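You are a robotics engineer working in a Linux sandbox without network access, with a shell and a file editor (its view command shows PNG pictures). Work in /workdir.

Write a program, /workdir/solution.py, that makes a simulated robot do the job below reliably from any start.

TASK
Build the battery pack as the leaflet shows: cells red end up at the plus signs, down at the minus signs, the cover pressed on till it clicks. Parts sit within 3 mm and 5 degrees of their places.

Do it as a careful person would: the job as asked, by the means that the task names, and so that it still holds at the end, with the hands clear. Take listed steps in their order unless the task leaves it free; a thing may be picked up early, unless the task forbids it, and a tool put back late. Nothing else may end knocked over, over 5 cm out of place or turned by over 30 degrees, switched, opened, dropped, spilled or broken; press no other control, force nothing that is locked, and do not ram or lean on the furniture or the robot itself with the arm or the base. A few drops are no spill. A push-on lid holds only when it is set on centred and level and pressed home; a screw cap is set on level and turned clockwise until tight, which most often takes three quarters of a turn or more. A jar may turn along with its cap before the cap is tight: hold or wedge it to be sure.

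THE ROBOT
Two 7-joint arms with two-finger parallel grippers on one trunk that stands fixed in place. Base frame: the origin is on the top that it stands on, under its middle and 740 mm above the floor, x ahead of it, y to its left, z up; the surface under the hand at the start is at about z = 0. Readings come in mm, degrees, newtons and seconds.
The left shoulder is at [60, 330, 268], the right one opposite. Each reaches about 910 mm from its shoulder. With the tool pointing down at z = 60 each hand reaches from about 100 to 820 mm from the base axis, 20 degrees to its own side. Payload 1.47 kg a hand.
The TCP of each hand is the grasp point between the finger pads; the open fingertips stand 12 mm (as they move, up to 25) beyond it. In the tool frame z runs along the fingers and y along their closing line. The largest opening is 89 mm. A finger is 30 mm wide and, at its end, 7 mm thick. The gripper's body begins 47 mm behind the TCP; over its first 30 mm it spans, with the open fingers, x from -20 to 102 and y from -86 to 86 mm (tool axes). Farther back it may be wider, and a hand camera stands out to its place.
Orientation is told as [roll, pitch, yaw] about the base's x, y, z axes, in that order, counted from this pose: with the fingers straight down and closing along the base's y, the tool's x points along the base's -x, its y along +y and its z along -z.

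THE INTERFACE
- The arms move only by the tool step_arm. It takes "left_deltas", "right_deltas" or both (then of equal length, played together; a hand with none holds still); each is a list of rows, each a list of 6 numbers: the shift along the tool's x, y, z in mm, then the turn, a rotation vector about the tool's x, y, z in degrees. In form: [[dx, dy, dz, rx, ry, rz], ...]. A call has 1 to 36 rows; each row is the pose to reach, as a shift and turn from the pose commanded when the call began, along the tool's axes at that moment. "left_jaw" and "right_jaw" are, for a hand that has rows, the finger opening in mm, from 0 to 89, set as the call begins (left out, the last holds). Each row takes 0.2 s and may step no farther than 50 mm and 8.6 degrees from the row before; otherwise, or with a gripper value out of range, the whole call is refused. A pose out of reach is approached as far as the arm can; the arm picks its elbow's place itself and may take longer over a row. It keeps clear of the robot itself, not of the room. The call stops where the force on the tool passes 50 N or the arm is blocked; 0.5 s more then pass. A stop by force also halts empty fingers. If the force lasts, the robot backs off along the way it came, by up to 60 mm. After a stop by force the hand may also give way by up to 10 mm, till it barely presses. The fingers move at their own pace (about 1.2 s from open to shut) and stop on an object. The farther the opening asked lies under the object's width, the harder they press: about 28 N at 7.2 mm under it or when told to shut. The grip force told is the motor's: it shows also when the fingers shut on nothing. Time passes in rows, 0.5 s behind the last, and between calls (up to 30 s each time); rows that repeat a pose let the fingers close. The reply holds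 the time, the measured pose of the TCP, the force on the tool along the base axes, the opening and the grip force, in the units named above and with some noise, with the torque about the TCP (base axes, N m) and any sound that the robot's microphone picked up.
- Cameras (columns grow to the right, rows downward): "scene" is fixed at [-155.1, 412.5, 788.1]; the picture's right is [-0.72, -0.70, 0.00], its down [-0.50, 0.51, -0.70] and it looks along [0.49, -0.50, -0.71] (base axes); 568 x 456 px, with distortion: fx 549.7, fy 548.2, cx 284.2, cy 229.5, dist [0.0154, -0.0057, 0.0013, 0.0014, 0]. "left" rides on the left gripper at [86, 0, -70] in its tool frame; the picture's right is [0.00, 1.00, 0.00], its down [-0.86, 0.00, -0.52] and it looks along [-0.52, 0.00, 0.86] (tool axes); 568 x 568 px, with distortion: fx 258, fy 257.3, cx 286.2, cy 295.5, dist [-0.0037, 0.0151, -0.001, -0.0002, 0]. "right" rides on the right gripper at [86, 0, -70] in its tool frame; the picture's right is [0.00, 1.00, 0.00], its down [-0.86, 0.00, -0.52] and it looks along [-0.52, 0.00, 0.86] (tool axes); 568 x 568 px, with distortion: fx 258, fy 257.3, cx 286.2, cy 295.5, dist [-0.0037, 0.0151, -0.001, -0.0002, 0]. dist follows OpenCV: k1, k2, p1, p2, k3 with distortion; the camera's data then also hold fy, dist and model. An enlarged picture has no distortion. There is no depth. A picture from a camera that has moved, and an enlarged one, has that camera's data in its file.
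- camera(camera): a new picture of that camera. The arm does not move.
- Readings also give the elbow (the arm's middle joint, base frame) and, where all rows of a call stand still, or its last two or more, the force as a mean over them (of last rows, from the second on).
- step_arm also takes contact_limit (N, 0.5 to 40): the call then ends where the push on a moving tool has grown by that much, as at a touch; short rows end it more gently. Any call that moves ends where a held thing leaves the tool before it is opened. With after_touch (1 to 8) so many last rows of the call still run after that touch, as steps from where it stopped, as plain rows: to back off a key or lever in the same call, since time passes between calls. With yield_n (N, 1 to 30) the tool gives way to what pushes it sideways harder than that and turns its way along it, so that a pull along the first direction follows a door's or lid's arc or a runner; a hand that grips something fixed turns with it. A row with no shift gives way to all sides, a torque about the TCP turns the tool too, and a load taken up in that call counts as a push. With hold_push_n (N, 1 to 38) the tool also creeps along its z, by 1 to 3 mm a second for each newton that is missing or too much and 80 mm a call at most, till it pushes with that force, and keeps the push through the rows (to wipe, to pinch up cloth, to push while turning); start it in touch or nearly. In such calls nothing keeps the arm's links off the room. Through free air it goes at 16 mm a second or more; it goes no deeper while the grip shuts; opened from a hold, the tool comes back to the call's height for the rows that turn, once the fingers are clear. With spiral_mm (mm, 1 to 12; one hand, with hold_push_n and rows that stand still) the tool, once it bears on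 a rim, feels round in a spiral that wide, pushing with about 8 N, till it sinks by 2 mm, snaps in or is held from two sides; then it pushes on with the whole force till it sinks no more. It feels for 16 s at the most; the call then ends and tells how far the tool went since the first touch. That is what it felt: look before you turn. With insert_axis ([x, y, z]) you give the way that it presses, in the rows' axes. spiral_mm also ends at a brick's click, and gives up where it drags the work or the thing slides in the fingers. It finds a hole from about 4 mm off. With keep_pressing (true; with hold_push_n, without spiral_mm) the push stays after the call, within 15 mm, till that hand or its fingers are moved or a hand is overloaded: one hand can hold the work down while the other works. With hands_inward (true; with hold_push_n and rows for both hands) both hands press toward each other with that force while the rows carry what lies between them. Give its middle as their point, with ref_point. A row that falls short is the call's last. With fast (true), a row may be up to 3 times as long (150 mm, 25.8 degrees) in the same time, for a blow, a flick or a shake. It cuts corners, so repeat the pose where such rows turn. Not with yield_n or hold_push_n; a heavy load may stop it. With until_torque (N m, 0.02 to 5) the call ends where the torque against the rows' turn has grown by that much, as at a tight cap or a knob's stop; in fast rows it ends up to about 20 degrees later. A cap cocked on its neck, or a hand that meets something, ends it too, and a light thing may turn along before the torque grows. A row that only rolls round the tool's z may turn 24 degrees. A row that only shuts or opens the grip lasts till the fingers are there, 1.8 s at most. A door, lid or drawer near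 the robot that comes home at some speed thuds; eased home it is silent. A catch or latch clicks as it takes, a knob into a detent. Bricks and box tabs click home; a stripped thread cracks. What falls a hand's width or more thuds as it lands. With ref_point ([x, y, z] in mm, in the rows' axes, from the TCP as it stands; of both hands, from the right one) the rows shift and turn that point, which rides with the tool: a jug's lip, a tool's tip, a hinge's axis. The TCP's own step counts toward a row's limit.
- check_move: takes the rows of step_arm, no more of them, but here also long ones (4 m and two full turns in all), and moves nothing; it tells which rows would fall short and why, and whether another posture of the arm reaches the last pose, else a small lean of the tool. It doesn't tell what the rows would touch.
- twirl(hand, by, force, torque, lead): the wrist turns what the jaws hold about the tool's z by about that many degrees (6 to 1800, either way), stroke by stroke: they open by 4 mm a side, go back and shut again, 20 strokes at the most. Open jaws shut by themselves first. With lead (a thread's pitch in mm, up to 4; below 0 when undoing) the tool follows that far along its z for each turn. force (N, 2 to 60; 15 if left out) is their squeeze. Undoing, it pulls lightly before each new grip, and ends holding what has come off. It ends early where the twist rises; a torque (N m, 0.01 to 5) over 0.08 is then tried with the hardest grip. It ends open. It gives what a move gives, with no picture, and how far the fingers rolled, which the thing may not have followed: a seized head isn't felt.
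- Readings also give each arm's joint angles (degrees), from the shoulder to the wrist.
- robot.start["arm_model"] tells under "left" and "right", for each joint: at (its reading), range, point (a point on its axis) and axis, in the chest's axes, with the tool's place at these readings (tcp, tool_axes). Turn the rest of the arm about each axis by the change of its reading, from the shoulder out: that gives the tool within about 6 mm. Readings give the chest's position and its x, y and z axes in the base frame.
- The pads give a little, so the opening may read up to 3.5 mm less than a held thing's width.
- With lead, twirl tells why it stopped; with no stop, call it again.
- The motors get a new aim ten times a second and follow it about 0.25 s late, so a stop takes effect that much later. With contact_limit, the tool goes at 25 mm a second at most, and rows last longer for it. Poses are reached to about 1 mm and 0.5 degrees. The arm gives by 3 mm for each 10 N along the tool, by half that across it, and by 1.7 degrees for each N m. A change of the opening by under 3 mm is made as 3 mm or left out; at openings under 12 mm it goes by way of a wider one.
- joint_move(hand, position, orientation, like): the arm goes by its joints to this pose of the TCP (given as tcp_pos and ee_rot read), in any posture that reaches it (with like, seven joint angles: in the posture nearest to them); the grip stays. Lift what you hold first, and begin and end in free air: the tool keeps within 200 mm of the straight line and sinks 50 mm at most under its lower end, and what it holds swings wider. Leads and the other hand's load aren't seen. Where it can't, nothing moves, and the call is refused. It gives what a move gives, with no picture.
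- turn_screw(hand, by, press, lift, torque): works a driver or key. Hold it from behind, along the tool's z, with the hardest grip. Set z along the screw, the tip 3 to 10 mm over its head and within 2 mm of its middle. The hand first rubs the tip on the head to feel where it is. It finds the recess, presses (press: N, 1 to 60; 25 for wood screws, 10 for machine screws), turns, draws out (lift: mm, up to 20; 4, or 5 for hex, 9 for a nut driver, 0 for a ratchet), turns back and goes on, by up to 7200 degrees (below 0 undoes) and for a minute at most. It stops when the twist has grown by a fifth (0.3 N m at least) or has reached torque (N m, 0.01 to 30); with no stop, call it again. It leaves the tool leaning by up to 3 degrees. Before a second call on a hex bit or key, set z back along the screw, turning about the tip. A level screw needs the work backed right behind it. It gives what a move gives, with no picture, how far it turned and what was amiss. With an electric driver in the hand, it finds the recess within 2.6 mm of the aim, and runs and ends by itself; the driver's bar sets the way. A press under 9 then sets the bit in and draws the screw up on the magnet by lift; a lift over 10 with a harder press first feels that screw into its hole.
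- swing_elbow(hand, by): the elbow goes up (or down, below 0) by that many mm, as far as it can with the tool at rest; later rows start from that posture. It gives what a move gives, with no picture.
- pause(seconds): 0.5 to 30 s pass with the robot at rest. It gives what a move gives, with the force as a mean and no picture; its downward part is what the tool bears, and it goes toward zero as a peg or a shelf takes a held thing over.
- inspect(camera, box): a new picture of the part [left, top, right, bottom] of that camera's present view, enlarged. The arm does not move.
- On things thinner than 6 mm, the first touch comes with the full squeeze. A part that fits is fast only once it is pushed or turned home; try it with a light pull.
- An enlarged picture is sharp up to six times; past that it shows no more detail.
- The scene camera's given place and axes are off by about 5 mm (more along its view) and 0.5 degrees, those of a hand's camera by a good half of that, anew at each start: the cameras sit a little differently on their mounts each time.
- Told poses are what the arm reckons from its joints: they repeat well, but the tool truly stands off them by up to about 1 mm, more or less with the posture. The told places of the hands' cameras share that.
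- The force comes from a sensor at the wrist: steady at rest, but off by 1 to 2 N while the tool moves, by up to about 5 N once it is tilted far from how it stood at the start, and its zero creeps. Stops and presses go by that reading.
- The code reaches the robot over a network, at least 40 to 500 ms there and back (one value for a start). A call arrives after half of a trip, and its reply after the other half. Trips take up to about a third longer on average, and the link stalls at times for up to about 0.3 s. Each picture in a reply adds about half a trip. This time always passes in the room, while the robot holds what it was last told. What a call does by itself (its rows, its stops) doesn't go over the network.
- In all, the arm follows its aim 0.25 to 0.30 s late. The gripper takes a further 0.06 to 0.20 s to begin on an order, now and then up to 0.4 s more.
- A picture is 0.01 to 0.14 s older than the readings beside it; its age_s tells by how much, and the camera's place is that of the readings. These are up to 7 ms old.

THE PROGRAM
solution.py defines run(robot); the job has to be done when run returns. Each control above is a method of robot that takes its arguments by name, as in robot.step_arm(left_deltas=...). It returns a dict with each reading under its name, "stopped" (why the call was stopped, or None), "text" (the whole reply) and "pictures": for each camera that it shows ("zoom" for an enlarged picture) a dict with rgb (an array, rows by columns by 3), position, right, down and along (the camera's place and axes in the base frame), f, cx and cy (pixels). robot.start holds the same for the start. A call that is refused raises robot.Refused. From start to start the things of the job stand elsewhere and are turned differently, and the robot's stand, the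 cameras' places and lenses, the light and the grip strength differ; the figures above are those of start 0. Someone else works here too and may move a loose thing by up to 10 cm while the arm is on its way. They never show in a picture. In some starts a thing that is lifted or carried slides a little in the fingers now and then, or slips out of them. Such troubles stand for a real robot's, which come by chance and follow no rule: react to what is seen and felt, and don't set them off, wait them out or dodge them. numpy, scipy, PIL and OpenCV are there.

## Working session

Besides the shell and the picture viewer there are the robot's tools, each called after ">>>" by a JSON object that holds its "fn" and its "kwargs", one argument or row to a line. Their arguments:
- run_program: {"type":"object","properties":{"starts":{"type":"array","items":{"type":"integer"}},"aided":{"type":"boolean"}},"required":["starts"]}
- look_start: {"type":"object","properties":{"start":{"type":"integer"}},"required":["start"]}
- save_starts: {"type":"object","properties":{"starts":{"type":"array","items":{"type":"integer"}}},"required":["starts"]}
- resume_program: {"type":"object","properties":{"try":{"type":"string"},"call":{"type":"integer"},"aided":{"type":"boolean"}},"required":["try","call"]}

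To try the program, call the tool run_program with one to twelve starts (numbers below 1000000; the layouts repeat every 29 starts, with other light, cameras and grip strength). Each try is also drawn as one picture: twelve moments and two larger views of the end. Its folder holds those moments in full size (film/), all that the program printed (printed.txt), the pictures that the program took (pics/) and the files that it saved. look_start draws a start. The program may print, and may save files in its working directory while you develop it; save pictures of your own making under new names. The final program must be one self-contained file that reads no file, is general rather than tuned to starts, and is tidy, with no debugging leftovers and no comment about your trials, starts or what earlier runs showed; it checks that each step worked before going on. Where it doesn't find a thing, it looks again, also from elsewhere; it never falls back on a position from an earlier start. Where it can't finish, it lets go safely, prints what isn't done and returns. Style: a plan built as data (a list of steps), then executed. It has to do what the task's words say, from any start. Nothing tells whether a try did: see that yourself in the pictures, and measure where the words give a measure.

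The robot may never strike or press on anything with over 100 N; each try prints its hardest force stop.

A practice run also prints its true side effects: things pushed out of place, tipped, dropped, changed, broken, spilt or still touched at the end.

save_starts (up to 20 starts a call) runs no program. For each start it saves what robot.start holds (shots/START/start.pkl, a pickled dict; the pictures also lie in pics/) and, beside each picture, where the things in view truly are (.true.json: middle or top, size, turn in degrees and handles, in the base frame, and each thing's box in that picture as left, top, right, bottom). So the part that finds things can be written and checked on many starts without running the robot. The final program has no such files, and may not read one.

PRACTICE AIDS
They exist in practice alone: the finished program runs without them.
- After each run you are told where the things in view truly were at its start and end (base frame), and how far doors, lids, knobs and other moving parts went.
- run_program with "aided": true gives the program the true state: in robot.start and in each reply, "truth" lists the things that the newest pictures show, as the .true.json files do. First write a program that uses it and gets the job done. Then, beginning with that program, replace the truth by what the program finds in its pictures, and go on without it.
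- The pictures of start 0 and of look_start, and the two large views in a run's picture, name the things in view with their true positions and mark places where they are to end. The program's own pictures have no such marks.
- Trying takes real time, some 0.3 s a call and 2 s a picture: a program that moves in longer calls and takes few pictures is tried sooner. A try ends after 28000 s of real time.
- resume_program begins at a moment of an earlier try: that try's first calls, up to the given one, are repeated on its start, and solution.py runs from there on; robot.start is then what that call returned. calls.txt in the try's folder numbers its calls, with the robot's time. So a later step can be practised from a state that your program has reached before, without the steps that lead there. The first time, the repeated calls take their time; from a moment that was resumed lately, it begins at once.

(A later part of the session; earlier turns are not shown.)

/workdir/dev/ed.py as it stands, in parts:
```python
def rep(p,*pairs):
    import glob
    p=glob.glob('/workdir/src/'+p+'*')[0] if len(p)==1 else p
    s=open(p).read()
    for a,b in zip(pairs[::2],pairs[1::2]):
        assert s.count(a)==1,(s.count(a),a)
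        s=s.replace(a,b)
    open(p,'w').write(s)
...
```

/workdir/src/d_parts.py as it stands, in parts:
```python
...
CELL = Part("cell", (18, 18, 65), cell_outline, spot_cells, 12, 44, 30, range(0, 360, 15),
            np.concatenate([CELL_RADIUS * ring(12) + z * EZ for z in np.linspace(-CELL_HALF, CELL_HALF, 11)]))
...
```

```bash
cd /workdir && cat src/f_room.py src/g_arm.py
```

```text
# ---------------------------------------------------------------- room for the hands

BLOCKED = 400.0


def finger_reach(opening):
    """How far the fingertips stand beyond the TCP."""
    return float(np.interp(opening, [0, 18, 30, 45, 60, 75, 89], [24.3, 25.3, 25.1, 23.8, 21.0, 17.3, 12.4]))


def gripper_boxes(opening):
    """Opposite corners of the boxes that hold one half of the gripper, from its tip back to the wrist."""
    half, tip = opening / 2, finger_reach(opening)
    return np.array([[[-15, half, tip - 20], [15, half + 7.5, tip]],
                     [[-16, half, tip - 40], [16, half + 11, tip - 20]],
                     [[-18, half, tip - 52], [18, half + 24, tip - 40]],
                     [[-20, half, -47], [20, half + 38, tip - 52]],
                     [[-22, 0, -77], [22, max(half + 42, 66), -47]],
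                     [[0, 0, -130], [104, 48, -58]],
                     [[-42, 0, -260], [42, 68, -77]]], float)


def gripper_corners(opening):
    return [lattice(*box.T) * [1, side, 1] for box in gripper_boxes(opening) for side in (1, -1)]


def gripper_points(opening):
    return np.concatenate([box_points(np.ptp(c, axis=0), c.mean(axis=0), 12) for c in gripper_corners(opening)])


def clearance(tool, opening, points):
    """The least distance from the gripper to the points; below 0 where they lie inside it."""
    local = carry(inverse(tool), points)[:, None]
    local[..., 1] = np.abs(local[..., 1])
    boxes = gripper_boxes(opening)
    gaps = np.maximum(boxes[:, 0] - local, local - boxes[:, 1])
    return float((np.linalg.norm(np.maximum(gaps, 0), axis=2) + np.minimum(gaps.max(axis=2), 0)).min())


def crowding(room):
    """The cost of having only so many mm of room."""
    return 8 * max(5 - room, 0) + BLOCKED * (room < 0.5)


# In the housing's frame: its deck and pins; its body and jig; the slope behind it where the leaflet stands.
DECK_POINTS = np.concatenate([box_points((*DECK, 0))[::2]] + [box_points((3, 3, 28), (x, GRID_Y, 14)) for x in (-60, 60)])
JIG_POINTS = np.concatenate([box_points((134, 66, 24), (0, 4, -18), 8), box_points((178, 76, 12), (0, 0, -37), 8),
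                             box_points((220, 130, 0), (0, 0, -48))[::2]])
LEAFLET_POINTS = lattice(range(-300, 301, 20), [185], range(0, 200, 10)) @ [[1, 0, 0], [0, 1, 0], [0, 0.7, 1]]

Thing = namedtuple("Thing", "part where")


class Bench:
    """What is known of the things: `loose` in the base frame, `built` in the housing's."""

    def __init__(self, housing, shoulders):
        self.housing, self.loose, self.built = housing, [], []
        self.failed_picks, self.failed_drags = [], []
        self.columns = np.concatenate([(63 if z < 20 else 52) * ring(36) + [x, y, z]
                                       for x, y, _ in shoulders for z in range(10, 200, 20)])

    def loose_of(self, part):
        return [thing for thing in self.loose if thing.part is part]

    def filled(self, seat):
        return any(thing.where is seat for thing in self.built)

    def forget(self, thing):
        self.loose = [other for other in self.loose if other is not thing]

    def at_housing(self, point):
        return (np.abs(carry(inverse(self.housing), point)[:2]) < (90, 60)).all()

    def free_spot(self):
        """The spot between the robot and the housing that is farthest from the loose things."""
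        def room(spot):
            return min([np.linalg.norm(where[:3, 3] - spot) for _, where in self.loose] + [200 - abs(spot[1]) / 10])

        return max(lattice([self.housing[0, 3] - 140], range(-120, 121, 20), [0]), key=room)

    def pack_points(self):
        points = np.concatenate([DECK_POINTS] + [carry(where, part.points) for part, where in self.built])
        return points[points[:, 2] >= 0]

    def in_sight(self, edge, eye, level, owner=None):
        """What is left of an edge above a level, and with the other built-in parts in the way."""
        rays = edge.points + unit(eye - edge.points) * np.arange(2, 40, 3)[:, None, None]
        keep = edge.points[:, 2] > level
        for thing in self.built:
            if thing is not owner:
                keep &= (np.abs(carry(inverse(thing.where), rays)) > thing.part.size / 2).any(axis=2).all(axis=0)
        return some_of(edge, keep)

    def top_outline(self, thing, eye, up):
        """The visible edges round the top of a seated part, in the housing's frame."""
        part, seat = thing
        return [self.in_sight(carry_edge(seat, edge), eye, seat[2, 3] + part.size[2] / 2 - 5, thing)
                for edge in part.outline(carry(inverse(seat), eye), up @ seat[:3, :3])]

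    def outline(self, eye, up):
        """The visible edges of the pack as far as it is built."""
        return ([self.in_sight(edge, eye, -1) for edge in housing_outline(eye, up)]
                + [edge for thing in self.built for edge in self.top_outline(thing, eye, up)])

    def highest(self):
        return max((carry(where, part.points)[:, 2].max() for part, where in self.loose), default=0)

    def obstacles(self, wanted):
        """Points on all but the wanted thing, in groups, each with how sure its place is."""
        groups = [(1, carry(thing.where, thing.part.points)) for thing in self.loose if thing is not wanted]
        return groups + [(1, carry(self.housing, self.pack_points())), (1, carry(self.housing, JIG_POINTS)),
                         (1, self.columns), (0.15, carry(self.housing, LEAFLET_POINTS))]

    def hindrance(self, tool, opening, wanted):
        """The cost of bringing the gripper down to this pose, past all but the wanted thing."""
        cost = 0.0
        for weight, points in self.obstacles(wanted):
            near = points[np.linalg.norm(points - tool[:3, 3], axis=1) < 220]
            if len(near):
                cost += weight * crowding(min(clearance(p, opening, near) for p in (tool, backed(tool, 30))))
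        return cost


# ---------------------------------------------------------------- the arms

LENS = np.array([86.0, 0.0, -70.0])
ROW_MM, ROW_DEGREES, ROWS_A_CALL = 45.0, 8.0, 35
FREE_HEIGHT = 108.0

# A hold on a part: the tool's pose in the part's frame, and the width between the fingers.
Grip = namedtuple("Grip", "part tool width")


class Lost(Trouble):
    """A part is not where it should be; it was last near this place."""

    def __init__(self, why, place):
        super().__init__(why)
        self.place = place


class Rig:
    """The robot and its newest readings."""

    def __init__(self, robot):
        self.robot, self.readings = robot, dict(robot.start)
        self.left, self.right = Arm(self, "left", 1), Arm(self, "right", -1)
        self.arms = self.left, self.right
        self.sounds, self.free_height = [], FREE_HEIGHT

    def call(self, control, **arguments):
        try:
            reply = getattr(self.robot, control)(**arguments)
        except self.robot.Refused as refusal:
            raise Trouble(f"{control} was refused: {refusal}") from refusal
        self.readings.update(reply)
        if reply.get("heard"):
            self.sounds.append(str(reply["heard"]))
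        if reply.get("heard") or 'as was asked' not in (reply.get("stopped") or 'as was asked'): DBG('  !', reply.get("heard"), str(reply.get("stopped"))[:160])
        return reply

    def other(self, arm):
        return self.right if arm is self.left else self.left


class Linkage:
    """The geometry of one arm."""

    def __init__(self, readings, name, side):
        self.name, self.side = name, side
        self.model = {key: np.array(value, float) for key, value in readings["arm_model"][name].items()}
        self.chest = pose(readings["chest position"], np.array(readings["chest axes"]).T)
        self.flange = pose(self.model["tcp"], self.model["tool_axes"].T)
        self.shoulder = carry(self.chest, self.model["point"][0])
        self.work_yaw = 90.0 * side

    def chain(self, joints):
        """The tool's pose, and a point and the direction of each joint's axis."""
        link, points, axes = self.chest, [], []
        for angle, point, axis in zip(joints - self.model["at"], self.model["point"], self.model["axis"]):
            points.append(carry(link, point))
            axes.append(link[:3, :3] @ axis)
            rotation = turn(angle * axis)
            link = link @ pose(point - rotation @ point, rotation)
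        return link @ self.flange, np.array(points), np.array(axes)

    def solve(self, joints, target, free=np.ones(7), rounds=25):
        """The joint angles that reach the pose with the least motion of the free joints, or None."""
        for _ in range(rounds):
            tool, points, axes = self.chain(joints)
            error = np.r_[(target - tool)[:3, 3] / 300, cv2.Rodrigues(target[:3, :3] @ tool[:3, :3].T)[0][:, 0]]
            if np.linalg.norm(error) < 0.005:
                return joints
            slope = np.c_[np.cross(axes, tool[:3, 3] - points) / 300, axes].T * free
            change = np.degrees(slope.T @ np.linalg.solve(slope @ slope.T + 1e-5 * np.eye(6), error))
            joints = joints + change * min(1, 25 / np.abs(change).max())
        return None

    def postures(self, target, swings, flipped=False):
        """Joint angles that reach the pose, one set for each swing of the third joint that allows it."""
        for swing in swings:
            roll = self.side * self.twist(target)
            wrist = [180, -50, roll + 180] if flipped else [0, 60, roll]
            seed = np.array([-self.side * self.bearing(target) - swing, -20, swing, 130, *wrist], float)
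            joints = self.solve(seed, target, np.arange(7) != 2)
            if joints is not None:
                joints[[0, 4, 6]] = wrap(joints[[0, 4, 6]])
                if self.slack(joints) > 2:
                    yield joints

    def slack(self, joints):
        """How many degrees are left to the nearest end of a joint's range."""
        return np.minimum(joints - self.model["range"][:, 0], self.model["range"][:, 1] - joints).min()

    def margin(self, joints, poses):
        """How comfortably the arm follows the poses from these joint angles; below 0 it should not.

        The joints stay within their ranges, and the elbow high, off the trunk and not far out to the side.
        """
        margins = []
        for target in poses:
            joints = self.solve(joints, target, rounds=6)
            if joints is None:
                return -1000.0
            _, points, axes = self.chain(joints)
            elbow = points[3]
            outermost = max(self.side * self.shoulder[1], self.side * target[1, 3])
            margins += [8 * (self.slack(joints) - 2), 85 - abs(joints[2]), elbow[2] - 330, np.hypot(*elbow[:2]) - 190,
                        outermost + 95 - self.side * elbow[1] - 70 * abs(axes[3, 1])]
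        return min(margins)

    def awkwardness(self, tool):
        """The cost of reaching a pose; infinite where the arm cannot."""
        twist = abs(self.twist(tool))
        if twist > 165 or self.radius(backed(tool, 110)) < 140 + 20 * np.sin(np.radians(twist)):
            return np.inf
        tips = carry(tool, np.concatenate(gripper_corners(20)[:2]))
        if np.linalg.norm(tips - np.clip(tips, [*self.shoulder[:2], 57], self.shoulder), axis=1).min() < 86:
            return np.inf
        for cost, swings, flipped in ((0, (0, 30, -30), False), (45, (30, -30), True)):
            if next(self.postures(tool, swings, flipped), None) is not None:
                return cost + max(twist - 130, 0)
        return np.inf

    def radius(self, p):
        return np.hypot(*(p[:3, 3] - self.shoulder)[:2])

    def bearing(self, p):
        return heading(p[:3, 3] - self.shoulder)

    def twist(self, p):
        """Roughly the wrist's roll away from the middle of its range."""
        return wrap(yaw_and_lean(p)[0] - self.bearing(p) - 180)

    def off_work_yaw(self, p):
        return abs(wrap(heading(p[:, 1]) - 90 - self.work_yaw))

    def route(self, start, end, row_mm=ROW_MM):
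        """Poses that ease from start to end round the shoulder, turning the way that the wrist allows."""
        ends = np.array([[self.radius(p), self.bearing(p), p[2, 3], self.twist(p) + self.bearing(p) + 180,
                          *yaw_and_lean(p)[1]] for p in (start, end)])
        change = ends[1] - ends[0]
        if abs(wrap(change[3])) < 10:
            change[3] = wrap(change[3])
        length = np.linalg.norm(change[:3] * [1, np.radians(ends[:, 0].max()), 1])
        count = int(np.ceil(max(length / row_mm, np.linalg.norm(change[3:] * [1, 1.2, 1.2, 1]) / ROW_DEGREES)))
        speeds = np.r_[0.5, np.ones(count - 1), 0.5] if length > 20 else np.ones(max(count, 1))
        stations = ends[0] + np.outer(np.cumsum(speeds) / speeds.sum(), change)
        return [tool_pose([*(self.shoulder + radius * turn(bearing * EZ)[:, 0])[:2], z], yaw, lean)
                for radius, bearing, z, yaw, *lean in stations]

    def path(self, *poses):
        return [p for start, end in zip(poses, poses[1:]) if apart(start, end).max() > 0.05
                for p in self.route(start, end)] + [poses[-1]]


class Arm(Linkage):
    """One arm with its gripper and camera.

    `aim` is the pose last commanded, and `housing` the housing's pose as this arm reckons it.
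    """

    def __init__(self, rig, name, side):
        super().__init__(rig.readings, name, side)
        self.rig = rig
        self.aim, self.grip, self.housing = self.measured, None, None
        self.correction = np.eye(4)
        self.lens = View(rig.readings["pictures"][name])
        self.mounts = [inverse(self.aim) @ self.lens.told]

    def reading(self, what):
        return np.array(self.rig.readings[f"{self.name}_{what}"], float)

    @property
    def measured(self):
        rotation = Rotation.from_euler("xyz", self.reading("ee_rot"), degrees=True).as_matrix()
        return pose(self.reading("tcp_pos"), rotation @ POINT_DOWN)

    @property
    def opening(self):
        return float(self.reading("grip_width"))

    # -- moving

    def step(self, poses, jaw=None, **options):
        """One call of step_arm through these poses; tells why it stopped, if it did."""
        options[f"{self.name}_deltas"] = [to_row(inverse(self.aim) @ p).tolist() for p in poses]
        if jaw is not None:
            options[f"{self.name}_jaw"] = float(np.clip(jaw, 0, 89))
        stopped = self.rig.call("step_arm", **options)["stopped"]
        error = to_row(inverse(poses[-1]) @ self.measured)
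        self.aim = poses[-1] @ from_row(np.where(np.abs(error) > [1.2, 1.2, 1.2, 0.6, 0.6, 0.6], 1, 0.3) * error)
        self.check_grip()
        return stopped

    def check_grip(self):
        if self.grip and self.opening < max(self.grip.width - 4.5, 1.5):
            name = self.grip.part.name
            self.let_go(8)
            raise Lost(f"the {name} is not between the fingers", self.measured[:3, 3])

    def play(self, poses, jaw=None, **options):
        """Goes through any number of poses; tells why it stopped, if it did."""
        while poses:
            count = 1
            while count < min(len(poses), ROWS_A_CALL) and apart(self.aim, poses[count])[1] < 165:
                count += 1
            stopped = self.step(poses[:count], jaw, **options)
            if stopped:
                return stopped
            poses, jaw = poses[count:], None
        return None

    def move(self, *targets, jaw=None):
        """Moves through free air."""
        for _ in range(2):
            stopped = self.play(self.path(self.aim, *targets), jaw)
            if stopped:
                raise Trouble(f"the {self.name} arm was {stopped}")
            short = apart(targets[-1], self.measured)
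            if (short < (5, 3)).all():
                return
            if (short > (25, 10)).any():
                break
            targets, jaw = targets[-1:], None
        raise Trouble(f"the {self.name} arm fell short of its aim")

    def feel(self, target, limit, row_mm=5.0):
        """Moves slowly until the push has grown by the limit; tells whether it touched something."""
        return bool(self.play(self.route(self.aim, target, row_mm), contact_limit=limit))

    def lowest(self, tool):
        """The height of the lowest point of the gripper and its load."""
        points = gripper_corners(self.opening)
        if self.grip:
            points.append(carry(inverse(self.grip.tool), self.grip.part.points))
        return carry(tool, np.concatenate(points))[:, 2].min()

    def raised(self, tool, height):
        return shifted(tool, max(height - self.lowest(tool), 0) * EZ)

    def aloft(self, tool, extra=0.0):
        """The pose, raised as far as needed to clear everything on the bench."""
        return self.raised(tool, self.rig.free_height + extra)

    def travel(self, target, jaw=None, then=None):
        """Goes up, across and down to a pose, in a posture that also suits the pose to come `then`."""
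        if jaw is not None and self.lowest(self.aim) < self.rig.free_height - 15:
            self.move(self.aloft(self.aim))
        way = [self.aloft(target), target]
        self.change_posture(way if then is None else [*way, then])
        self.move(self.aloft(self.aim), *way, jaw=jaw)

    def change_posture(self, ahead):
        """Takes another posture if the present one does not suit the coming poses; a wrist is only flipped high up."""
        now = self.reading("joint angles")
        margin = self.margin(now, self.path(self.aim, self.aloft(self.aim), *ahead))
        best, choice = min(margin, 40) - 45 * (now[5] < 0) + 3, None
        for flipped in (False, True):
            if best > 0:
                break
            start = self.aloft(self.aim, 30)
            if flipped != (now[5] < 0):
                start = tool_pose(self.shoulder + [290, -40 * self.side, 20], 180 - 45 * self.side)
            poses = self.path(start, *ahead)
            for joints in self.postures(start, range(-60, 61, 15), flipped):
                merit = min(self.margin(joints, poses), 40) - 45 * flipped - abs(joints[2]) / 15
                if merit > best:
                    best, choice = merit, (start, joints)
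        if margin < 0 or choice: DBG('  posture', self.name, round(margin), '->', round(best), now.round(), choice and choice[1].round())
        if choice:
            self.move(self.aloft(self.aim), choice[0])
            self.take_posture(*choice)

    def take_posture(self, target, joints):
        """Goes to a pose by the joints; tells whether there was a way."""
        angles = Rotation.from_matrix(target[:3, :3] @ POINT_DOWN).as_euler("xyz", degrees=True)
        try:
            stopped = self.rig.call("joint_move", hand=self.name, position=target[:3, 3].tolist(),
                                    orientation=angles.tolist(), like=joints.tolist())["stopped"]
        except Trouble:
            return False
        self.aim = self.measured
        self.check_grip()
        if stopped:
            raise Trouble(f"the {self.name} arm was {stopped}")
        return True

    def set_jaw(self, opening):
        self.step([self.aim], opening)

    def let_go(self, gap):
        self.grip = None
        self.set_jaw(self.opening + gap)

    # -- looking

    def tool_at(self, view):
        """The tool's pose when the picture was taken."""
        return view.told @ inverse(mean_pose(self.mounts[-12:]))

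    def look_past_load(self, points):
        view = self.look_at(points)
        if self.grip:
            view.fill(view.free, carry(self.measured @ inverse(self.grip.tool), self.grip.part.points * 1.1), 0)
        return view

    def look_at(self, points):
        """An enlarged picture that holds these points, with the fingers marked as hiding what is behind."""
        pixels = self.lens.project(points, self.measured @ self.mounts[-1] @ self.correction)
        limit = np.array(self.lens.rgb.shape[1::-1])
        pixels = np.clip(pixels, 0, limit)
        size = int(np.clip(np.ptp(pixels, axis=0).max(), 96, limit.min()))
        left, top = np.clip((pixels.min(axis=0) + pixels.max(axis=0) - size) / 2, 0, limit - size).astype(int).tolist()
        reply = self.rig.call("inspect", camera=self.name, box=[left, top, left + size, top + size])
        view = View(reply["pictures"]["zoom"], self.correction)
        self.mounts.append(inverse(self.measured) @ view.told)
        for arm in self.rig.arms:
            if apart(arm.measured, self.measured)[0] < 150:
                for corners in gripper_corners(arm.opening)[:8]:
                    view.fill(view.free, carry(arm.measured, corners), 0)
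        return view


def vantage(point, height, yaw, slant=0.0):
    """The upright tool pose whose camera sees the point from this height, `slant` off the vertical."""
    tool = tool_pose((0, 0, 0), yaw)
    eye = point + height * (EZ + np.tan(np.radians(slant)) * tool[:3, 0])
    return shifted(tool, eye - tool[:3, :3] @ LENS)


def box_round(where, half_sizes):
    return carry(where, lattice(*[(-h, h) for h in half_sizes]))
```

```bash
cd /workdir && cat src/h_grips.py
```

```text
# ---------------------------------------------------------------- choosing grips

HANDOVER_COST = 150.0
RELEASE_GAP = 6.0
DRAG = 30.0
MEETING_PLACE = np.array([320.0, 0.0, 215.0])

Pick = namedtuple("Pick", "arm thing grip opening")
Seating = namedtuple("Seating", "seat release")


def cheapest(options, price):
    """The least cost and its outcome; options are (cost so far, option) and `price` tells the rest."""
    best = np.inf, None
    for cost, option in sorted(options, key=lambda entry: entry[0]):
        if cost + 9 >= best[0]:
            break
        rest, outcome = price(option)
        if cost + rest < best[0]:
            best = cost + rest, outcome
    return best


def grips(part, leans):
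    """The ways to hold a part, each with a cost for being off its middle or aslant."""
    axes = [sign * axis for axis in np.eye(3) for sign in (1, -1)]
    for approach in axes:
        end_on = part is CELL and approach[2] != 0
        for closing in ring(24) if end_on else [axis for axis in axes if axis @ approach == 0]:
            across = np.cross(closing, approach)
            length, width, depth = part.size if end_on else np.abs([across, closing, approach]) @ part.size
            if width > 82:
                continue
            offsets = [0] if end_on else [0, -10, 10] if length < 30 else length * np.array([0, -0.2, 0.2, -0.38, 0.38])
            for offset, lean in itertools.product(offsets, leans):
                bite = min(part.bite + 4 * (width > 60), depth + 1.5)
                pinch = (bite - depth / 2) * approach + offset * across
                rotation = np.stack([across, closing, approach], axis=1) @ turn(lean * EY)
                for heel in (0, lean / 4) if end_on and lean else (-lean / 3,):
                    tool = pose(pinch - rotation @ [heel, 0, finger_reach(width)], rotation)
                    yield 60 * abs(offset) / length + 0.3 * abs(lean) + 40 * (width > 60), Grip(part, tool, width)


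def resemblance(tool, failed):
    """The cost of bringing the fingers down much as on a try that failed."""
    along, across, _ = np.abs(carry(inverse(failed), tool[:3, 3]))
    alike = along < 60 and across < 6 and abs(tool[:3, 1] @ failed[:3, 1]) > 0.9
    return alike * (0.5 + 0.25 * (along < 6)) * BLOCKED


class Planner:
    """Finds the easiest way to bring one part from the bench to its seat."""

    def __init__(self, rig, bench, part, seat):
        self.rig, self.bench, self.part, self.seat = rig, bench, part, seat
        self.pack = bench.pack_points()

    def handovers(self, grip):
        """How often a part held so must at least change hands before it can be put in from above."""
        upturn = angle_between((self.seat @ grip.tool)[:3, 2], -EZ)
        return int(upturn > 38) + int(upturn > 125)

    def seating(self, arm, grip):
        """How to turn the part at its seat, and how far above it the fingers have to let go."""
        def fits(seat, lift):
            tool = shifted(seat @ grip.tool, lift * EZ)
            return all(clearance(tool, grip.width + gap, self.pack) > 1.6 for gap in (0, RELEASE_GAP))

        def price(seat):
            low, high = min(2.0, self.part.fall), self.part.fall
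            if not fits(seat, high + 1.5):
                return np.inf, None
            while high - low > 0.5:
                middle = (low + high) / 2
                low, high = (low, middle) if fits(seat, middle) else (middle, high)
            return 0.5 * high + arm.awkwardness(arm.housing @ seat @ grip.tool), Seating(seat, high)

        if self.handovers(grip):
            return np.inf, None
        seats = [self.seat @ pose(rotation=turn(spin * EZ)) for spin in self.part.spins]
        return cheapest([(arm.off_work_yaw(arm.housing @ seat @ grip.tool) / 10, seat) for seat in seats], price)

    def handover(self, giver, grip, most):
        """Where to hold the part out, and how the other hand takes it."""
        taker, giving = self.rig.other(giver), carry(grip.tool, gripper_points(grip.width + RELEASE_GAP))

        def price(new):
            a, b = grip.tool[:3, 2], new.tool[:3, 2]
            where = pose(MEETING_PLACE, frame(-EZ, -giver.side * EY) @ frame(a + b, a - b).T)
            opening = min(new.width + 16, 89)
            cost = taker.awkwardness(where @ new.tool) + giver.awkwardness(where @ grip.tool)
            room = clearance(new.tool, opening, giving) if cost < np.inf else 0
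            if room < 3:
                return np.inf, None
            cost += crowding(room - 3) + taker.off_work_yaw(where @ new.tool) / 20 + self.onward(taker, new, most - 1)
            return cost - HANDOVER_COST * self.handovers(new), Pick(taker, Thing(self.part, where), new, opening)

        return cheapest([(cost + HANDOVER_COST * (1 + self.handovers(new)), new) for cost, new in grips(self.part, [0])
                         if self.handovers(new) < most and 35 < angle_between(grip.tool[:3, 2], new.tool[:3, 2]) < 125], price)

    def onward(self, arm, grip, most=2):
        """The cost from this grip to the seat."""
        cost = self.seating(arm, grip)[0]
        for allowed in range(1, most + 1):
            if cost == np.inf:
                cost = self.handover(arm, grip, allowed)[0]
        return cost

    def hands_for(self, tool):
        """The hands that may go to a pose, each with a cost for leaving its own side and its usual turn."""
        for arm in self.rig.arms:
            trespass = max(arm.side * (self.bench.housing[1, 3] - tool[1, 3]), 0)
            if trespass < 170:
                yield trespass / 3 + arm.off_work_yaw(tool) / 10, arm

    def pick(self, things):
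        """Which of the things to pick up, with which hand and how; None if the fingers have no room."""
        def price(option):
            arm, thing, grip = option
            tool = thing.where @ grip.tool
            cost = arm.awkwardness(tool) + sum(resemblance(tool, failed) for failed in self.bench.failed_picks)
            if cost >= BLOCKED:
                return np.inf, None
            openings = [(0, min(grip.width + 16, 89)), (10, grip.width + 7)]
            hindrance, opening = cheapest(openings, lambda width: (self.bench.hindrance(tool, width, thing), width))
            return cost + hindrance if hindrance < BLOCKED else np.inf, Pick(arm, thing, grip, opening)

        options = []
        for thing, (cost, grip) in itertools.product(things, grips(self.part, np.arange(-30, 31, 7.5))):
            tool = thing.where @ grip.tool
            if tool[2, 2] < -0.75:
                cost += angle_between(tool[:3, 2], -EZ) + HANDOVER_COST * self.handovers(grip)
                options += [(cost + extra, (arm, thing, grip)) for extra, arm in self.hands_for(tool)]
        for _ in range(12):
            cost, pick = cheapest(options, price)
            if pick is None:
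                break
            if self.onward(pick.arm, pick.grip) < np.inf:
                DBG('  pick', round(cost), pick.arm.name, pick.thing.where[:3, 3], 'tool', (pick.thing.where @ pick.grip.tool)[:3, 3], *np.round(np.hstack(yaw_and_lean(pick.thing.where @ pick.grip.tool))), 'open', pick.opening)
                return pick
            options = [entry for entry in options if entry[1][0] is not pick.arm or entry[1][2] is not pick.grip]
        return None

    def drag(self, thing):
        """A hand, where its shut fingers bear on a thing, and the shift that draws the thing into the open."""
        points = carry(thing.where, thing.part.points)
        others = np.concatenate([group for _, group in self.bench.obstacles(thing)])
        others = cKDTree(others[others[:, 2] > points[:, 2].min() + 4][:, :2])
        top = np.r_[thing.where[:2, 3], points[np.linalg.norm(points - thing.where[:3, 3], axis=1) < 30, 2].max()]

        def price(option):
            arm, tool, _ = option
            return arm.awkwardness(tool) + self.bench.hindrance(tool, 0, thing), option

        options = []
        for way in ring(8) @ turn(-heading(thing.where[:3, np.argmax(thing.part.size)]) * EZ):
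            cost = 5 * np.maximum(40 - others.query((points + DRAG * way)[:, :2])[0], 0).mean()
            cost += 100 * sum(max(way @ failed, 0) for failed in self.bench.failed_drags)
            cost += 30 * abs(way @ thing.where[:3, np.argmax(thing.part.size)])
            for spin, lean in itertools.product((0, 90, 180, 270), (0, -25, 25)):
                tool = backed(tool_pose(top, heading(way) + spin, (0, lean, 0)), finger_reach(0))
                options += [(cost + extra + abs(lean) + spin % 180 / 3, (arm, tool, DRAG * way))
                            for extra, arm in self.hands_for(tool)]
        _, choice = cheapest(options, price)
        if choice is None:
            raise Trouble(f"no hand can reach the {self.part.name}")
        return choice
```

```bash
cd /workdir && cat src/i_job.py; cat dev/build.sh dev/show.sh dev/logtail.py dev/ed.py
```

```text
# ---------------------------------------------------------------- the job

TRIES = 9
HOVER_HEIGHT = 36.0

# Sideways shifts to try where a part catches on a rim; it is lined up anew for each round.
NUDGE_ROUNDS = [np.r_[np.zeros((1, 3)), nudges] for nudges in (ring(0), ring(4), 1.5 * ring(8)[1::2], 2.2 * ring(8))]


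class Job:
    """The steps that the plan is made of."""

    def __init__(self, robot):
        self.rig, self.bench = Rig(robot), None

    # -- getting ready

    def find_housing(self):
        spotted = [spot_housing(View(picture)) for picture in self.rig.readings["pictures"].values()]
        for arm, y in itertools.product(self.rig.arms, (160, 300)):
            if max(likeness for _, likeness in spotted) < 0.65:
                arm.travel(tool_pose([340, y * arm.side, 320], 180))
                spotted.append(spot_housing(arm.look_at(box_round(pose([340, 0, 0]), (150, 400, 0)))))
        where, likeness = max(spotted, key=lambda entry: entry[1])
        if likeness < 0.6:
            raise Trouble("the housing is nowhere to be seen")
        self.bench = Bench(where, [arm.shoulder for arm in self.rig.arms])

    def parking(self, arm):
        return tool_pose([340, self.bench.housing[1, 3] + 360 * arm.side, 270], arm.work_yaw)

    def ready_arms(self):
        """Parks both arms with their joints far from the ends of their ranges."""
        for arm in sorted(self.rig.arms, key=lambda a: a.side * (a.aim - self.parking(a))[1, 3]):
            parked = self.parking(arm)
            way_in = arm.path(parked, tool_pose(self.bench.housing[:3, 3] + 120 * EZ, arm.work_yaw))
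            joints = max(arm.postures(parked, range(-30, 46, 15)), key=lambda j: arm.margin(j, way_in))
            if not arm.take_posture(parked, joints):
                arm.travel(parked)

    def park(self, arm):
        if apart(arm.aim, self.parking(arm))[0] > 70:
            arm.travel(self.parking(arm))

    def make_way_for(self, arm):
        self.park(self.rig.other(arm))

    def measure_housing(self, hand):
        """Looks at the empty housing from several sides, which also tells how the camera sits on the hand."""
        arm = getattr(self.rig, hand)
        self.make_way_for(arm)
        views, guesses = [], []
        for swing, height, slant in ((75, 165, 22), (0, 150, 22), (-70, 160, 26), (-20, 190, 30), (40, 140, 28), (0, 200, 16)):
            try:
                arm.travel(vantage(self.bench.housing[:3, 3], height, arm.work_yaw + swing * arm.side, slant), 89)
            except Trouble:
                continue
            view = arm.look_at(box_round(self.bench.housing, (85, 50, 0)))
            guess, likeness = spot_housing(view, self.bench.housing)
            if likeness < 0.6:
                guess, likeness = spot_housing(view)
            if likeness > 0.6:
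                views.append(view)
                guesses.append(guess)
                self.bench.housing = guess
            if len(views) >= 3:
                arm.correction, arm.housing, agreement = calibrate(views, guesses)
                DBG('agreement', agreement)
                if agreement > 0.75:
                    self.bench.housing = arm.housing
                    return
        raise Trouble(f"the {hand} camera gives no steady view of the housing")

    # -- finding the parts

    def still_needed(self, part):
        return sum(p is part for _, p, _ in LEAFLET) - sum(thing.part is part for thing in self.bench.built)

    def survey(self, spot):
        """Looks at the bench round a spot from three places and notes the parts there."""
        middle = self.bench.housing[1, 3]
        arm = self.rig.left if spot[1] > middle - 60 else self.rig.right
        self.make_way_for(arm)
        x, out = np.clip(spot[0], 345, 375), min(arm.side * (spot[1] - middle), 320)
        stations = [tool_pose([x + dx, middle + arm.side * (out + dy), 240], arm.work_yaw)
                    for dx, dy in ((-60, -50), (70, -30), (-20, 90))]
        views = []
        while stations:
            stations.sort(key=lambda station: apart(arm.aim, station)[0])
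            arm.travel(stations.pop(0), 89)
            views.append(arm.look_at(box_round(pose([*spot[:2], 30]), (185, 160, 0))))
        DBG('survey', spot)
        for part in (CELL, BOARD, SPACER, PLATE, COVER):
            found = find(part, views) if self.still_needed(part) else []
            found = [where for where in found if abs(where[1, 3] - spot[1]) < 190]
            for thing in self.bench.loose_of(part):
                in_view = sum(view.shows(box_round(thing.where, part.size / 2)).all() for view in views) >= 2
                seen_again = any(part is not CELL or apart(thing.where, where)[0] < 20 for where in found)
                if seen_again or in_view and abs(thing.where[1, 3] - spot[1]) < 170:
                    self.bench.forget(thing)
            for where in found:
                self.note(Thing(part, where))
        self.rig.free_height = max(FREE_HEIGHT, self.bench.highest() + 15)

    def note(self, thing):
        """Notes a thing as loose, unless it is a cell that stands the right way up in a bore."""
        local = inverse(self.bench.housing) @ thing.where
        for _, part, seat in LEAFLET:
            if part is thing.part is CELL and apart(seat, local)[0] < 9 and seat[2, 2] * local[2, 2] > 0.98:
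                if not self.bench.filled(seat):
                    self.bench.built.append(Thing(part, seat))
                return
        self.bench.loose.append(thing)

    def search(self, part, last_seen):
        """Surveys where a part was last seen, then the bench round the housing, till all its kind are found."""
        housing = self.bench.housing[:3, 3]
        side = 1 if part in (CELL, BOARD) else -1
        if last_seen is not None:
            self.survey(last_seen)
        for dx, dy in ((-25, 265), (-25, 20), (-25, -265), (-190, 100), (-190, -140), (-25, 480), (130, 330)):
            if len(self.bench.loose_of(part)) >= self.still_needed(part):
                break
            self.survey(housing + [dx, side * dy, 0])
        if not self.bench.loose_of(part):
            raise Trouble(f"no loose {part.name} is to be seen")

    # -- handling

    def take(self, pick):
        """From just short of a thing, looks at it once more and closes the fingers on it."""
        arm, (part, where), grip, _ = pick
        view = arm.look_at(box_round(where, part.size / 2 + 12))
        tilt = 1 if np.abs(where[2, :3]).max() > 0.9999 else 4
        seen, share = fit([view], part.outline, where, (2.5, 2.5, 2, tilt, tilt, 2), (5, 3, 1.5, 0.8), pose(where[:3, 3]))
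        DBG('  take', round(share, 2), to_row(inverse(where) @ seen))
        if share < 0.4:
            raise Lost(f"the {part.name} is no longer where it was seen", where[:3, 3])
        seen = levelled(seen)
        target = arm.raised(seen @ grip.tool, 1.0 + finger_reach(grip.width) - finger_reach(arm.opening))
        lined_up = backed(target, (target - arm.aim)[:3, 3] @ target[:3, 2] - 5)
        arm.play(arm.route(arm.aim, lined_up, 5) + arm.route(lined_up, target, 5), contact_limit=5)
        if apart(target, arm.measured)[0] > 1.5: DBG('  touched, short', to_row(inverse(target) @ arm.measured), arm.reading('torque'))
        if apart(target, arm.measured)[0] > 3.5:
            raise Lost(f"the fingers met something on their way to the {part.name}", where[:3, 3])
        arm.set_jaw(0)
        DBG('  shut', arm.opening, arm.reading('gripper_force'), arm.reading('contact_force'))
        if not max(grip.width - 4, 1.5) < arm.opening < grip.width + 3:
            arm.set_jaw(pick.opening)
            raise Lost(f"the fingers did not close squarely on the {part.name}", where[:3, 3])
        held = inverse(arm.measured) @ seen
        held[1, 3] = 0
        arm.grip = grip._replace(tool=inverse(held))

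    def drag(self, arm, tool, shift):
        """Bears lightly on a thing with the fingertips and slides it along."""
        DBG('  drag', arm.name, tool[:3, 3], *np.round(np.hstack(yaw_and_lean(tool))), shift)
        self.bench.failed_drags.append(unit(shift))
        self.make_way_for(arm)
        arm.travel(shifted(tool, 15 * EZ), 4, then=tool)
        if arm.feel(shifted(tool, -6 * EZ), 3):
            arm.step(arm.route(arm.aim, shifted(arm.aim, shift), 3), hold_push_n=3)
        arm.move(arm.aloft(arm.aim))

    def pick_up(self, planner):
        things = self.bench.loose_of(planner.part)
        things = [thing for thing in things if self.bench.at_housing(thing.where[:3, 3])] or things
        pick = planner.pick(things)
        if pick is None:
            self.drag(*planner.drag(things[0]))
            raise Lost(f"the {planner.part.name} first had to be drawn into the open", things[0].where[:3, 3])
        arm, tool = pick.arm, pick.thing.where @ pick.grip.tool
        self.make_way_for(arm)
        self.bench.failed_picks.append(tool)
        arm.travel(backed(tool, planner.part.bite + 16), pick.opening, then=tool)
        self.bench.forget(pick.thing)
        self.take(pick)
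        if arm.feel(shifted(arm.aim, 22 * EZ), 12):
            arm.let_go(pick.opening - arm.opening)
            raise Lost(f"the {planner.part.name} does not come free", tool[:3, 3])
        self.bench.failed_picks.pop()

    def measure_grip(self, arm):
        """Sees how the part sits in the fingers now; it can only have slid along the pads."""
        part = arm.grip.part
        view = arm.look_at(box_round(arm.measured @ inverse(arm.grip.tool), part.size / 2 + 14))
        tool = arm.tool_at(view)
        expected, pads = tool @ inverse(arm.grip.tool), backed(tool, part.bite / 2 - finger_reach(arm.opening))
        best, best_share = expected, 0.0
        for slide, tilt in itertools.product((0, 5), (0, 7, -7, 15, -15, 25, -25)):
            guess = pads @ from_row([0, 0, slide, 0, tilt, 0]) @ inverse(pads) @ expected
            seen, share = fit([view], part.outline, guess, (2, 1, 2, 0.5, 3, 0.5), (4, 2, 1, 0.7), pads)
            if share > best_share + 0.03:
                best, best_share = seen, share
            if share > 0.8:
                break
        DBG('  in hand', round(best_share, 2), to_row(inverse(pads) @ best @ inverse(expected) @ pads))
        if best_share > 0.3:
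            arm.grip = arm.grip._replace(tool=inverse(best) @ tool)

    def hand_over(self, planner, giver):
        """Passes the part to the other hand, which takes it from another side."""
        _, pick = planner.handover(giver, giver.grip, 2)
        if pick is None:
            raise Trouble(f"the other hand cannot take the {planner.part.name}")
        taker = pick.arm
        self.make_way_for(giver)
        giver.travel(pick.thing.where @ giver.grip.tool)
        self.measure_grip(giver)
        pick = pick._replace(thing=Thing(planner.part, giver.measured @ inverse(giver.grip.tool)))
        tool = pick.thing.where @ pick.grip.tool
        DBG('  handover', *np.round(np.hstack(yaw_and_lean(giver.aim))), '|', *np.round(np.hstack(yaw_and_lean(tool))))
        taker.travel(backed(tool, 80), pick.opening, then=tool)
        try:
            taker.move(backed(tool, planner.part.bite + 16))
            giver.check_grip()
            self.take(pick)
        except Trouble:
            taker.move(backed(tool, 80))
            raise
        giver.let_go(12)
        giver.move(backed(giver.aim, 70))
        return taker

    def track_housing(self, arm):
        """Sees where the housing stands now, for its jig can slide."""
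        def fitted(view, guess):
            return fit([view], self.bench.outline, guess, (3, 3, 0.7, 0.02, 0.02, 1.5), (3.5, 2, 1, 0.7))

        known = arm.housing
        seen, share = fitted(arm.look_past_load(box_round(known, (80, 45, 0))), known)
        DBG('  track', round(share, 2), to_row(inverse(known) @ seen))
        if share < 0.5:
            arm.travel(arm.aloft(vantage(known[:3, 3], 260, arm.work_yaw, -10)))
            view = arm.look_past_load(box_round(known, (180, 150, 0)))
            seen, share = fitted(view, sweep(view, self.bench.outline, known))
            DBG('  swept', round(share, 2), to_row(inverse(known) @ seen))
        if share < 0.5:
            raise Trouble("the housing is not seen where it stood")
        arm.housing = self.bench.housing = seen
        if (apart(known, seen) > (2.5, 1.5)).any():
            other = self.rig.other(arm)
            other.housing = seen @ inverse(known) @ other.housing

    def line_up(self, planner, arm):
        """Holds the part above its seat; gives the seating, or None if this grip will not do."""
        for looked in range(4):
            _, seating = planner.seating(arm, arm.grip)
            if seating is None:
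                return None
            hover = self.hover(arm, seating)
            if not looked:
                self.make_way_for(arm)
                arm.travel(arm.aloft(shifted(hover, (arm.housing[:3, 3] - carry(hover, LENS)) * [1, 1, 0])), then=hover)
                self.track_housing(arm)
            elif (apart(hover, arm.aim) < (4, 3)).all():
                return seating
            arm.move(self.hover(arm, seating))
            self.measure_grip(arm)
        raise Trouble(f"the {planner.part.name} does not sit still in the fingers")

    @staticmethod
    def hover(arm, seating):
        return arm.raised(arm.housing @ seating.seat @ arm.grip.tool, DECK_HEIGHT + HOVER_HEIGHT)

    @staticmethod
    def lower(arm, seating, nudges):
        """Lowers the part into its guides, nudging it aside where it catches on their rim; tells how far is left."""
        part, release = arm.grip.part, seating.release
        home = arm.housing @ seating.seat @ arm.grip.tool
        slow = np.arange(part.entry + 2, part.entry - 3, -1.5)
        left = arm.measured[2, 3] - home[2, 3]
        for nudge in nudges:
            line = shifted(home, turn(heading(home[:, 0]) * EZ) @ nudge)
            for _ in range(2):
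                levels = np.r_[np.arange(left, slow[0] + 1, -5), slow, np.arange(slow[-1] - 4, 0, -4)]
                levels = [left, *levels[(levels < left) & (levels > release)], release]
                arm.play([shifted(line, z * EZ) for z in levels], contact_limit=4)
                left = arm.measured[2, 3] - home[2, 3]
                DBG('  insert', np.round(nudge[:2], 1), (arm.measured - home)[:3, 3], 'rel', round(release, 1), arm.reading('contact_force'))
                if left < release + 2:
                    return left
                if abs(left - part.entry) < 3:
                    break
            else:
                return left
            arm.move(shifted(line, (left + 2.5) * EZ))
            left += 2.5
        return left

    def insert(self, planner, arm):
        """Brings the part far enough into its guides, changing hands if need be; tells which hand did."""
        part = planner.part
        for nudges in NUDGE_ROUNDS:
            for _ in range(4):
                seating = self.line_up(planner, arm)
                if seating:
                    break
                arm = self.hand_over(planner, arm)
            else:
                raise Trouble(f"no grip lets the {part.name} go in")
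            left = self.lower(arm, seating, nudges)
            if left < max(seating.release + 2, {CELL: part.fall, COVER: 4}.get(part, 0)):
                return arm
            arm.feel(shifted(arm.aim, max(part.entry + 4 - left, 2) * EZ), 12)
            arm.move(arm.aloft(arm.aim, 25))
            if left > part.entry + 8 and len(nudges) > 1:
                raise Lost(f"something is in the way of the {part.name}", arm.housing[:3, 3])
        raise Trouble(f"the {part.name} does not go in")

    def press_home(self, arm):
        """Presses the held cover down until it clicks; a light pull shows if a silent one holds."""
        self.rig.sounds.clear()
        for force in (26, 38):
            arm.step([arm.aim] * 9, hold_push_n=force)
            DBG('  press', force, arm.measured[:3, 3], arm.reading('contact_force'))
            if any(word in sound for sound in self.rig.sounds for word in ("snap", "click")):
                return
        if not arm.feel(shifted(arm.aim, 6 * EZ), 3.5, 0.5):
            raise Trouble("the cover does not click")

    def sits(self, arm, thing):
        """Whether the top of the part is seen at its seat."""
        home = arm.housing @ thing.where
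        view = arm.look_at(box_round(home, thing.part.size / 2 + 10))
        outline = functools.partial(self.bench.top_outline, thing)
        seen, share = fit([view], outline, arm.housing, (0.8, 0.8, 2, 0.7, 0.7, 0.7), (2.5, 1.2, 0.7), home)
        error = to_row(inverse(home) @ seen @ thing.where)
        DBG('  sits', round(share, 2), error)
        return share > 0.55 and (np.abs(error) < (2.5, 2.5, 3.5, 3, 3, 3)).all()

    def look_over(self, arm, thing):
        """Whether the part is seen at its seat, from behind the housing or else from before it."""
        self.make_way_for(arm)
        for swing in (45, -40):
            arm.travel(vantage((arm.housing @ thing.where)[:3, 3], 170, arm.work_yaw + swing * arm.side, 18), 70)
            if self.sits(arm, thing):
                return True
        return False

    @staticmethod
    def tamp(arm, thing):
        """Pushes lightly on both ends of a part that may have stuck on its way down."""
        part, seat = thing
        for end in (-0.3, 0.3, 0):
            spot = carry(arm.housing, seat[:3, 3] + part.size * [end, 0, 0.5])
            tool = backed(tool_pose(spot, arm.work_yaw), finger_reach(0))
            arm.travel(arm.aloft(tool), 0)
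            arm.feel(tool, 5)

    def put_in(self, planner, arm):
        """Brings the held part to its seat, lets go and looks whether it is there."""
        part, seat = thing = Thing(planner.part, planner.seat)
        arm = self.insert(planner, arm)
        if part is COVER:
            self.press_home(arm)
        arm.let_go(RELEASE_GAP)
        arm.move(arm.aloft(arm.aim, 15))
        if part is CELL and self.sits(arm, thing) or self.look_over(arm, thing):
            return
        if part in (BOARD, SPACER, PLATE):
            DBG('  tamp')
            self.tamp(arm, thing)
        raise Lost(f"the {part.name} is not seen in its place", (arm.housing @ seat)[:3, 3])

    def set_down(self, arm):
        """Puts the held part on a free spot of the bench, and tells where."""
        spot, held = self.bench.free_spot(), arm.grip.tool
        upright = tool_pose(spot, 180 - 45 * arm.side)
        tool = pose(spot, (levelled(upright @ inverse(held), 30) @ held)[:3, :3])
        arm.move(arm.aloft(arm.aim, 50))
        self.make_way_for(arm)
        arm.travel(arm.aloft(tool, 50), then=arm.raised(tool, 0))
        arm.move(arm.raised(tool, 70))
        arm.feel(arm.raised(tool, -4), 4)
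        arm.let_go(16)
        arm.move(arm.aloft(arm.aim))
        return spot

    def holder(self):
        return next((arm for arm in self.rig.arms if arm.grip), None)

    def build_in(self, part, seat):
        """Fetches one part and seats it, starting over from what is seen whenever that goes wrong."""
        planner, last_seen, tries_in_hand = Planner(self.rig, self.bench, part, seat), None, 0
        self.bench.failed_picks.clear()
        for _ in range(TRIES):
            if self.bench.filled(seat):
                return
            try:
                if self.holder() and tries_in_hand >= 2:
                    last_seen = self.set_down(self.holder())
                if not self.holder():
                    if last_seen is not None and self.bench.at_housing(last_seen) and self.look_over(self.rig.left, Thing(part, seat)):
                        break
                    self.search(part, last_seen)
                    if self.bench.filled(seat):
                        return
                    last_seen, tries_in_hand = None, 0
                    self.pick_up(planner)
                tries_in_hand += 1
                self.put_in(planner, self.holder())
                break
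            except Trouble as trouble:
                print(f"Trying again: {trouble}.")
                last_seen = trouble.place if isinstance(trouble, Lost) else last_seen
        else:
            raise Trouble(f"the {part.name} is not in its place after {TRIES} tries")
        self.bench.built.append(Thing(part, seat))

    def withdraw(self):
        """Sets down what is still held and takes the hands away."""
        for arm in sorted(self.rig.arms, key=lambda a: a.grip is None):
            try:
                if arm.grip:
                    self.set_down(arm)
                self.park(arm)
            except Trouble as trouble:
                print(f"The {arm.name} hand is not clear: {trouble}.")


# ---------------------------------------------------------------- the plan

SIGNS = dict(zip(COLUMNS, "+-+-+"))

# The leaflet's order: what goes in, and its seat in the housing's frame.
LEAFLET = [(f"cell, red end {end}, in bore {number}", CELL, pose([x, y, -12.3], turn(flip * EX)))
           for sign, end, flip in (("+", "up", 0), ("-", "down", 180))
           for number, (x, y) in enumerate(BORES, 1) if SIGNS[x] == sign]
LEAFLET += [("circuit board in its slot", BOARD, pose([*SLOT[:2], -8.3])),
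            ("spacer over the cells", SPACER, pose([0, GRID_Y, 4.5])),
            ("contact plate on the pins", PLATE, pose([0, GRID_Y, 22.7])),
            ("cover pressed on", COVER, pose([0, 0, 16.5]))]

Step = namedtuple("Step", "title action arguments")


def make_plan():
    return [Step("housing found", Job.find_housing, ()),
            Step("arms ready", Job.ready_arms, ()),
            *(Step(f"housing measured by the {hand} hand", Job.measure_housing, (hand,)) for hand in ("right", "left")),
            *(Step(title, Job.build_in, (part, seat)) for title, part, seat in LEAFLET)]


def run(robot):
    job, plan = Job(robot), make_plan()
    for number, step in enumerate(plan):
        try:
            step.action(job, *step.arguments)
        except Trouble as trouble:
            print(f"Stopped: {trouble}. Not done: {'; '.join(left.title for left in plan[number:])}.")
            break
        print(f"Done: {step.title}.")
    job.withdraw()
#!/bin/bash
# build.sh [extra.py]  -> dev build with logging
cd /workdir; cat src/*.py $1 dev/logtail.py > solution.py; python3 -c "import ast;ast.parse(open('solution.py').read())"
#!/bin/bash
# show.sh run-glob : troubles only
for d in /workdir/runs/$1; do echo "== ${d##*/}"; grep -v '   fit\|   cell\|Done\|calib\|agreement\|  track \|  take \|  shut\|in hand\|  sits\|  pick\|  posture\|insert \[0. 0.\]' $d/log.txt | cut -c1-${2:-150} | head -${3:-14}; tail -1 $d/log.txt | cut -c1-80; done


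class _Log:
    def __init__(s, robot):
        s._r = robot; s.start = robot.start; s.Refused = robot.Refused; s.log = [('start', {}, s._strip(robot.start))]
    def _strip(s, r):
        r = dict(r)
        r['pictures'] = {k: {**p, 'rgb': cv2.imencode('.png', np.asarray(p['rgb']))[1]} for k, p in r.get('pictures', {}).items()}
        return r
    def __getattr__(s, n):
        def f(**k):
            import time; t0 = time.time(); c0 = time.process_time()
            try: r = getattr(s._r, n)(**k)
            except s._r.Refused as e:
                print('REFUSED', n, e); raise
            s.log.append((n, k, {**s._strip(r), 'real': (t0, time.time(), c0)})); return r
        return f
_run = run
_print = print
def run(robot):
    import pickle, traceback
    global print
    np.set_printoptions(precision=2, suppress=True, linewidth=170)
    L = _Log(robot)
    lines = []
    def print(*a):
        lines.append(f"[{len(L.log)-1} {next(r['time_s'] for _,_,r in L.log[::-1] if 'time_s' in r):.0f}s] " + ' '.join(str(x) for x in a))
    globals()['DBG'] = print
    views = {}; states = {}
    look = Arm.look_at
    def look_at(arm, points):
        v = look(arm, points); views[len(L.log) - 1] = (arm.correction, np.packbits(v.free > 0), arm.housing, arm.grip and (arm.grip.part.name, arm.grip.tool), arm.tool_at(v)); return v
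    Arm.look_at = look_at
    build = Job.build_in
    def build_in(job, part, seat):
        b = job.bench; T = lambda ts: [(t.part.name, t.where) for t in ts]
        states[len(L.log) - 1] = dict(housing=b.housing, loose=T(b.loose), built=T(b.built), arms=[(a.correction, a.housing, a.mounts[-12:]) for a in job.rig.arms])
        return build(job, part, seat)
    Job.build_in = build_in
    try: _run(L)
    except Exception: lines.append(traceback.format_exc())
    pickle.dump(L.log, open('log.pkl', 'wb'))
    pickle.dump((views, states), open('aux.pkl', 'wb'))
    open('log.txt', 'w').write('\n'.join(lines) + '\n')
    _print('\n'.join(lines[-1:])[:100])
def rep(p,*pairs):
    import glob
    p=glob.glob('/workdir/src/'+p+'*')[0] if len(p)==1 else p
    s=open(p).read()
    for a,b in zip(pairs[::2],pairs[1::2]):
        assert s.count(a)==1,(s.count(a),a)
        s=s.replace(a,b)
    open(p,'w').write(s)
def span(p,a,b,new):
    import glob
    p=glob.glob('/workdir/src/'+p+'*')[0]
    s=open(p).read(); assert s.count(a)==1,(s.count(a),a)
    i=s.index(a); j=s.index(b,i+1) if b else len(s)
    open(p,'w').write(s[:i]+new+s[j:])
```

```bash
cd /workdir/dev && python3 -c "
from ed import *
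rep('d','rating > (0.35 if part is CELL','rating > (0.25 if part is CELL')
rep('i','        self.bench.failed_picks.clear()\n','        self.bench.failed_picks, self.bench.failed_drags = [], []\n')
" && ./build.sh
```

```text
(no output)
```

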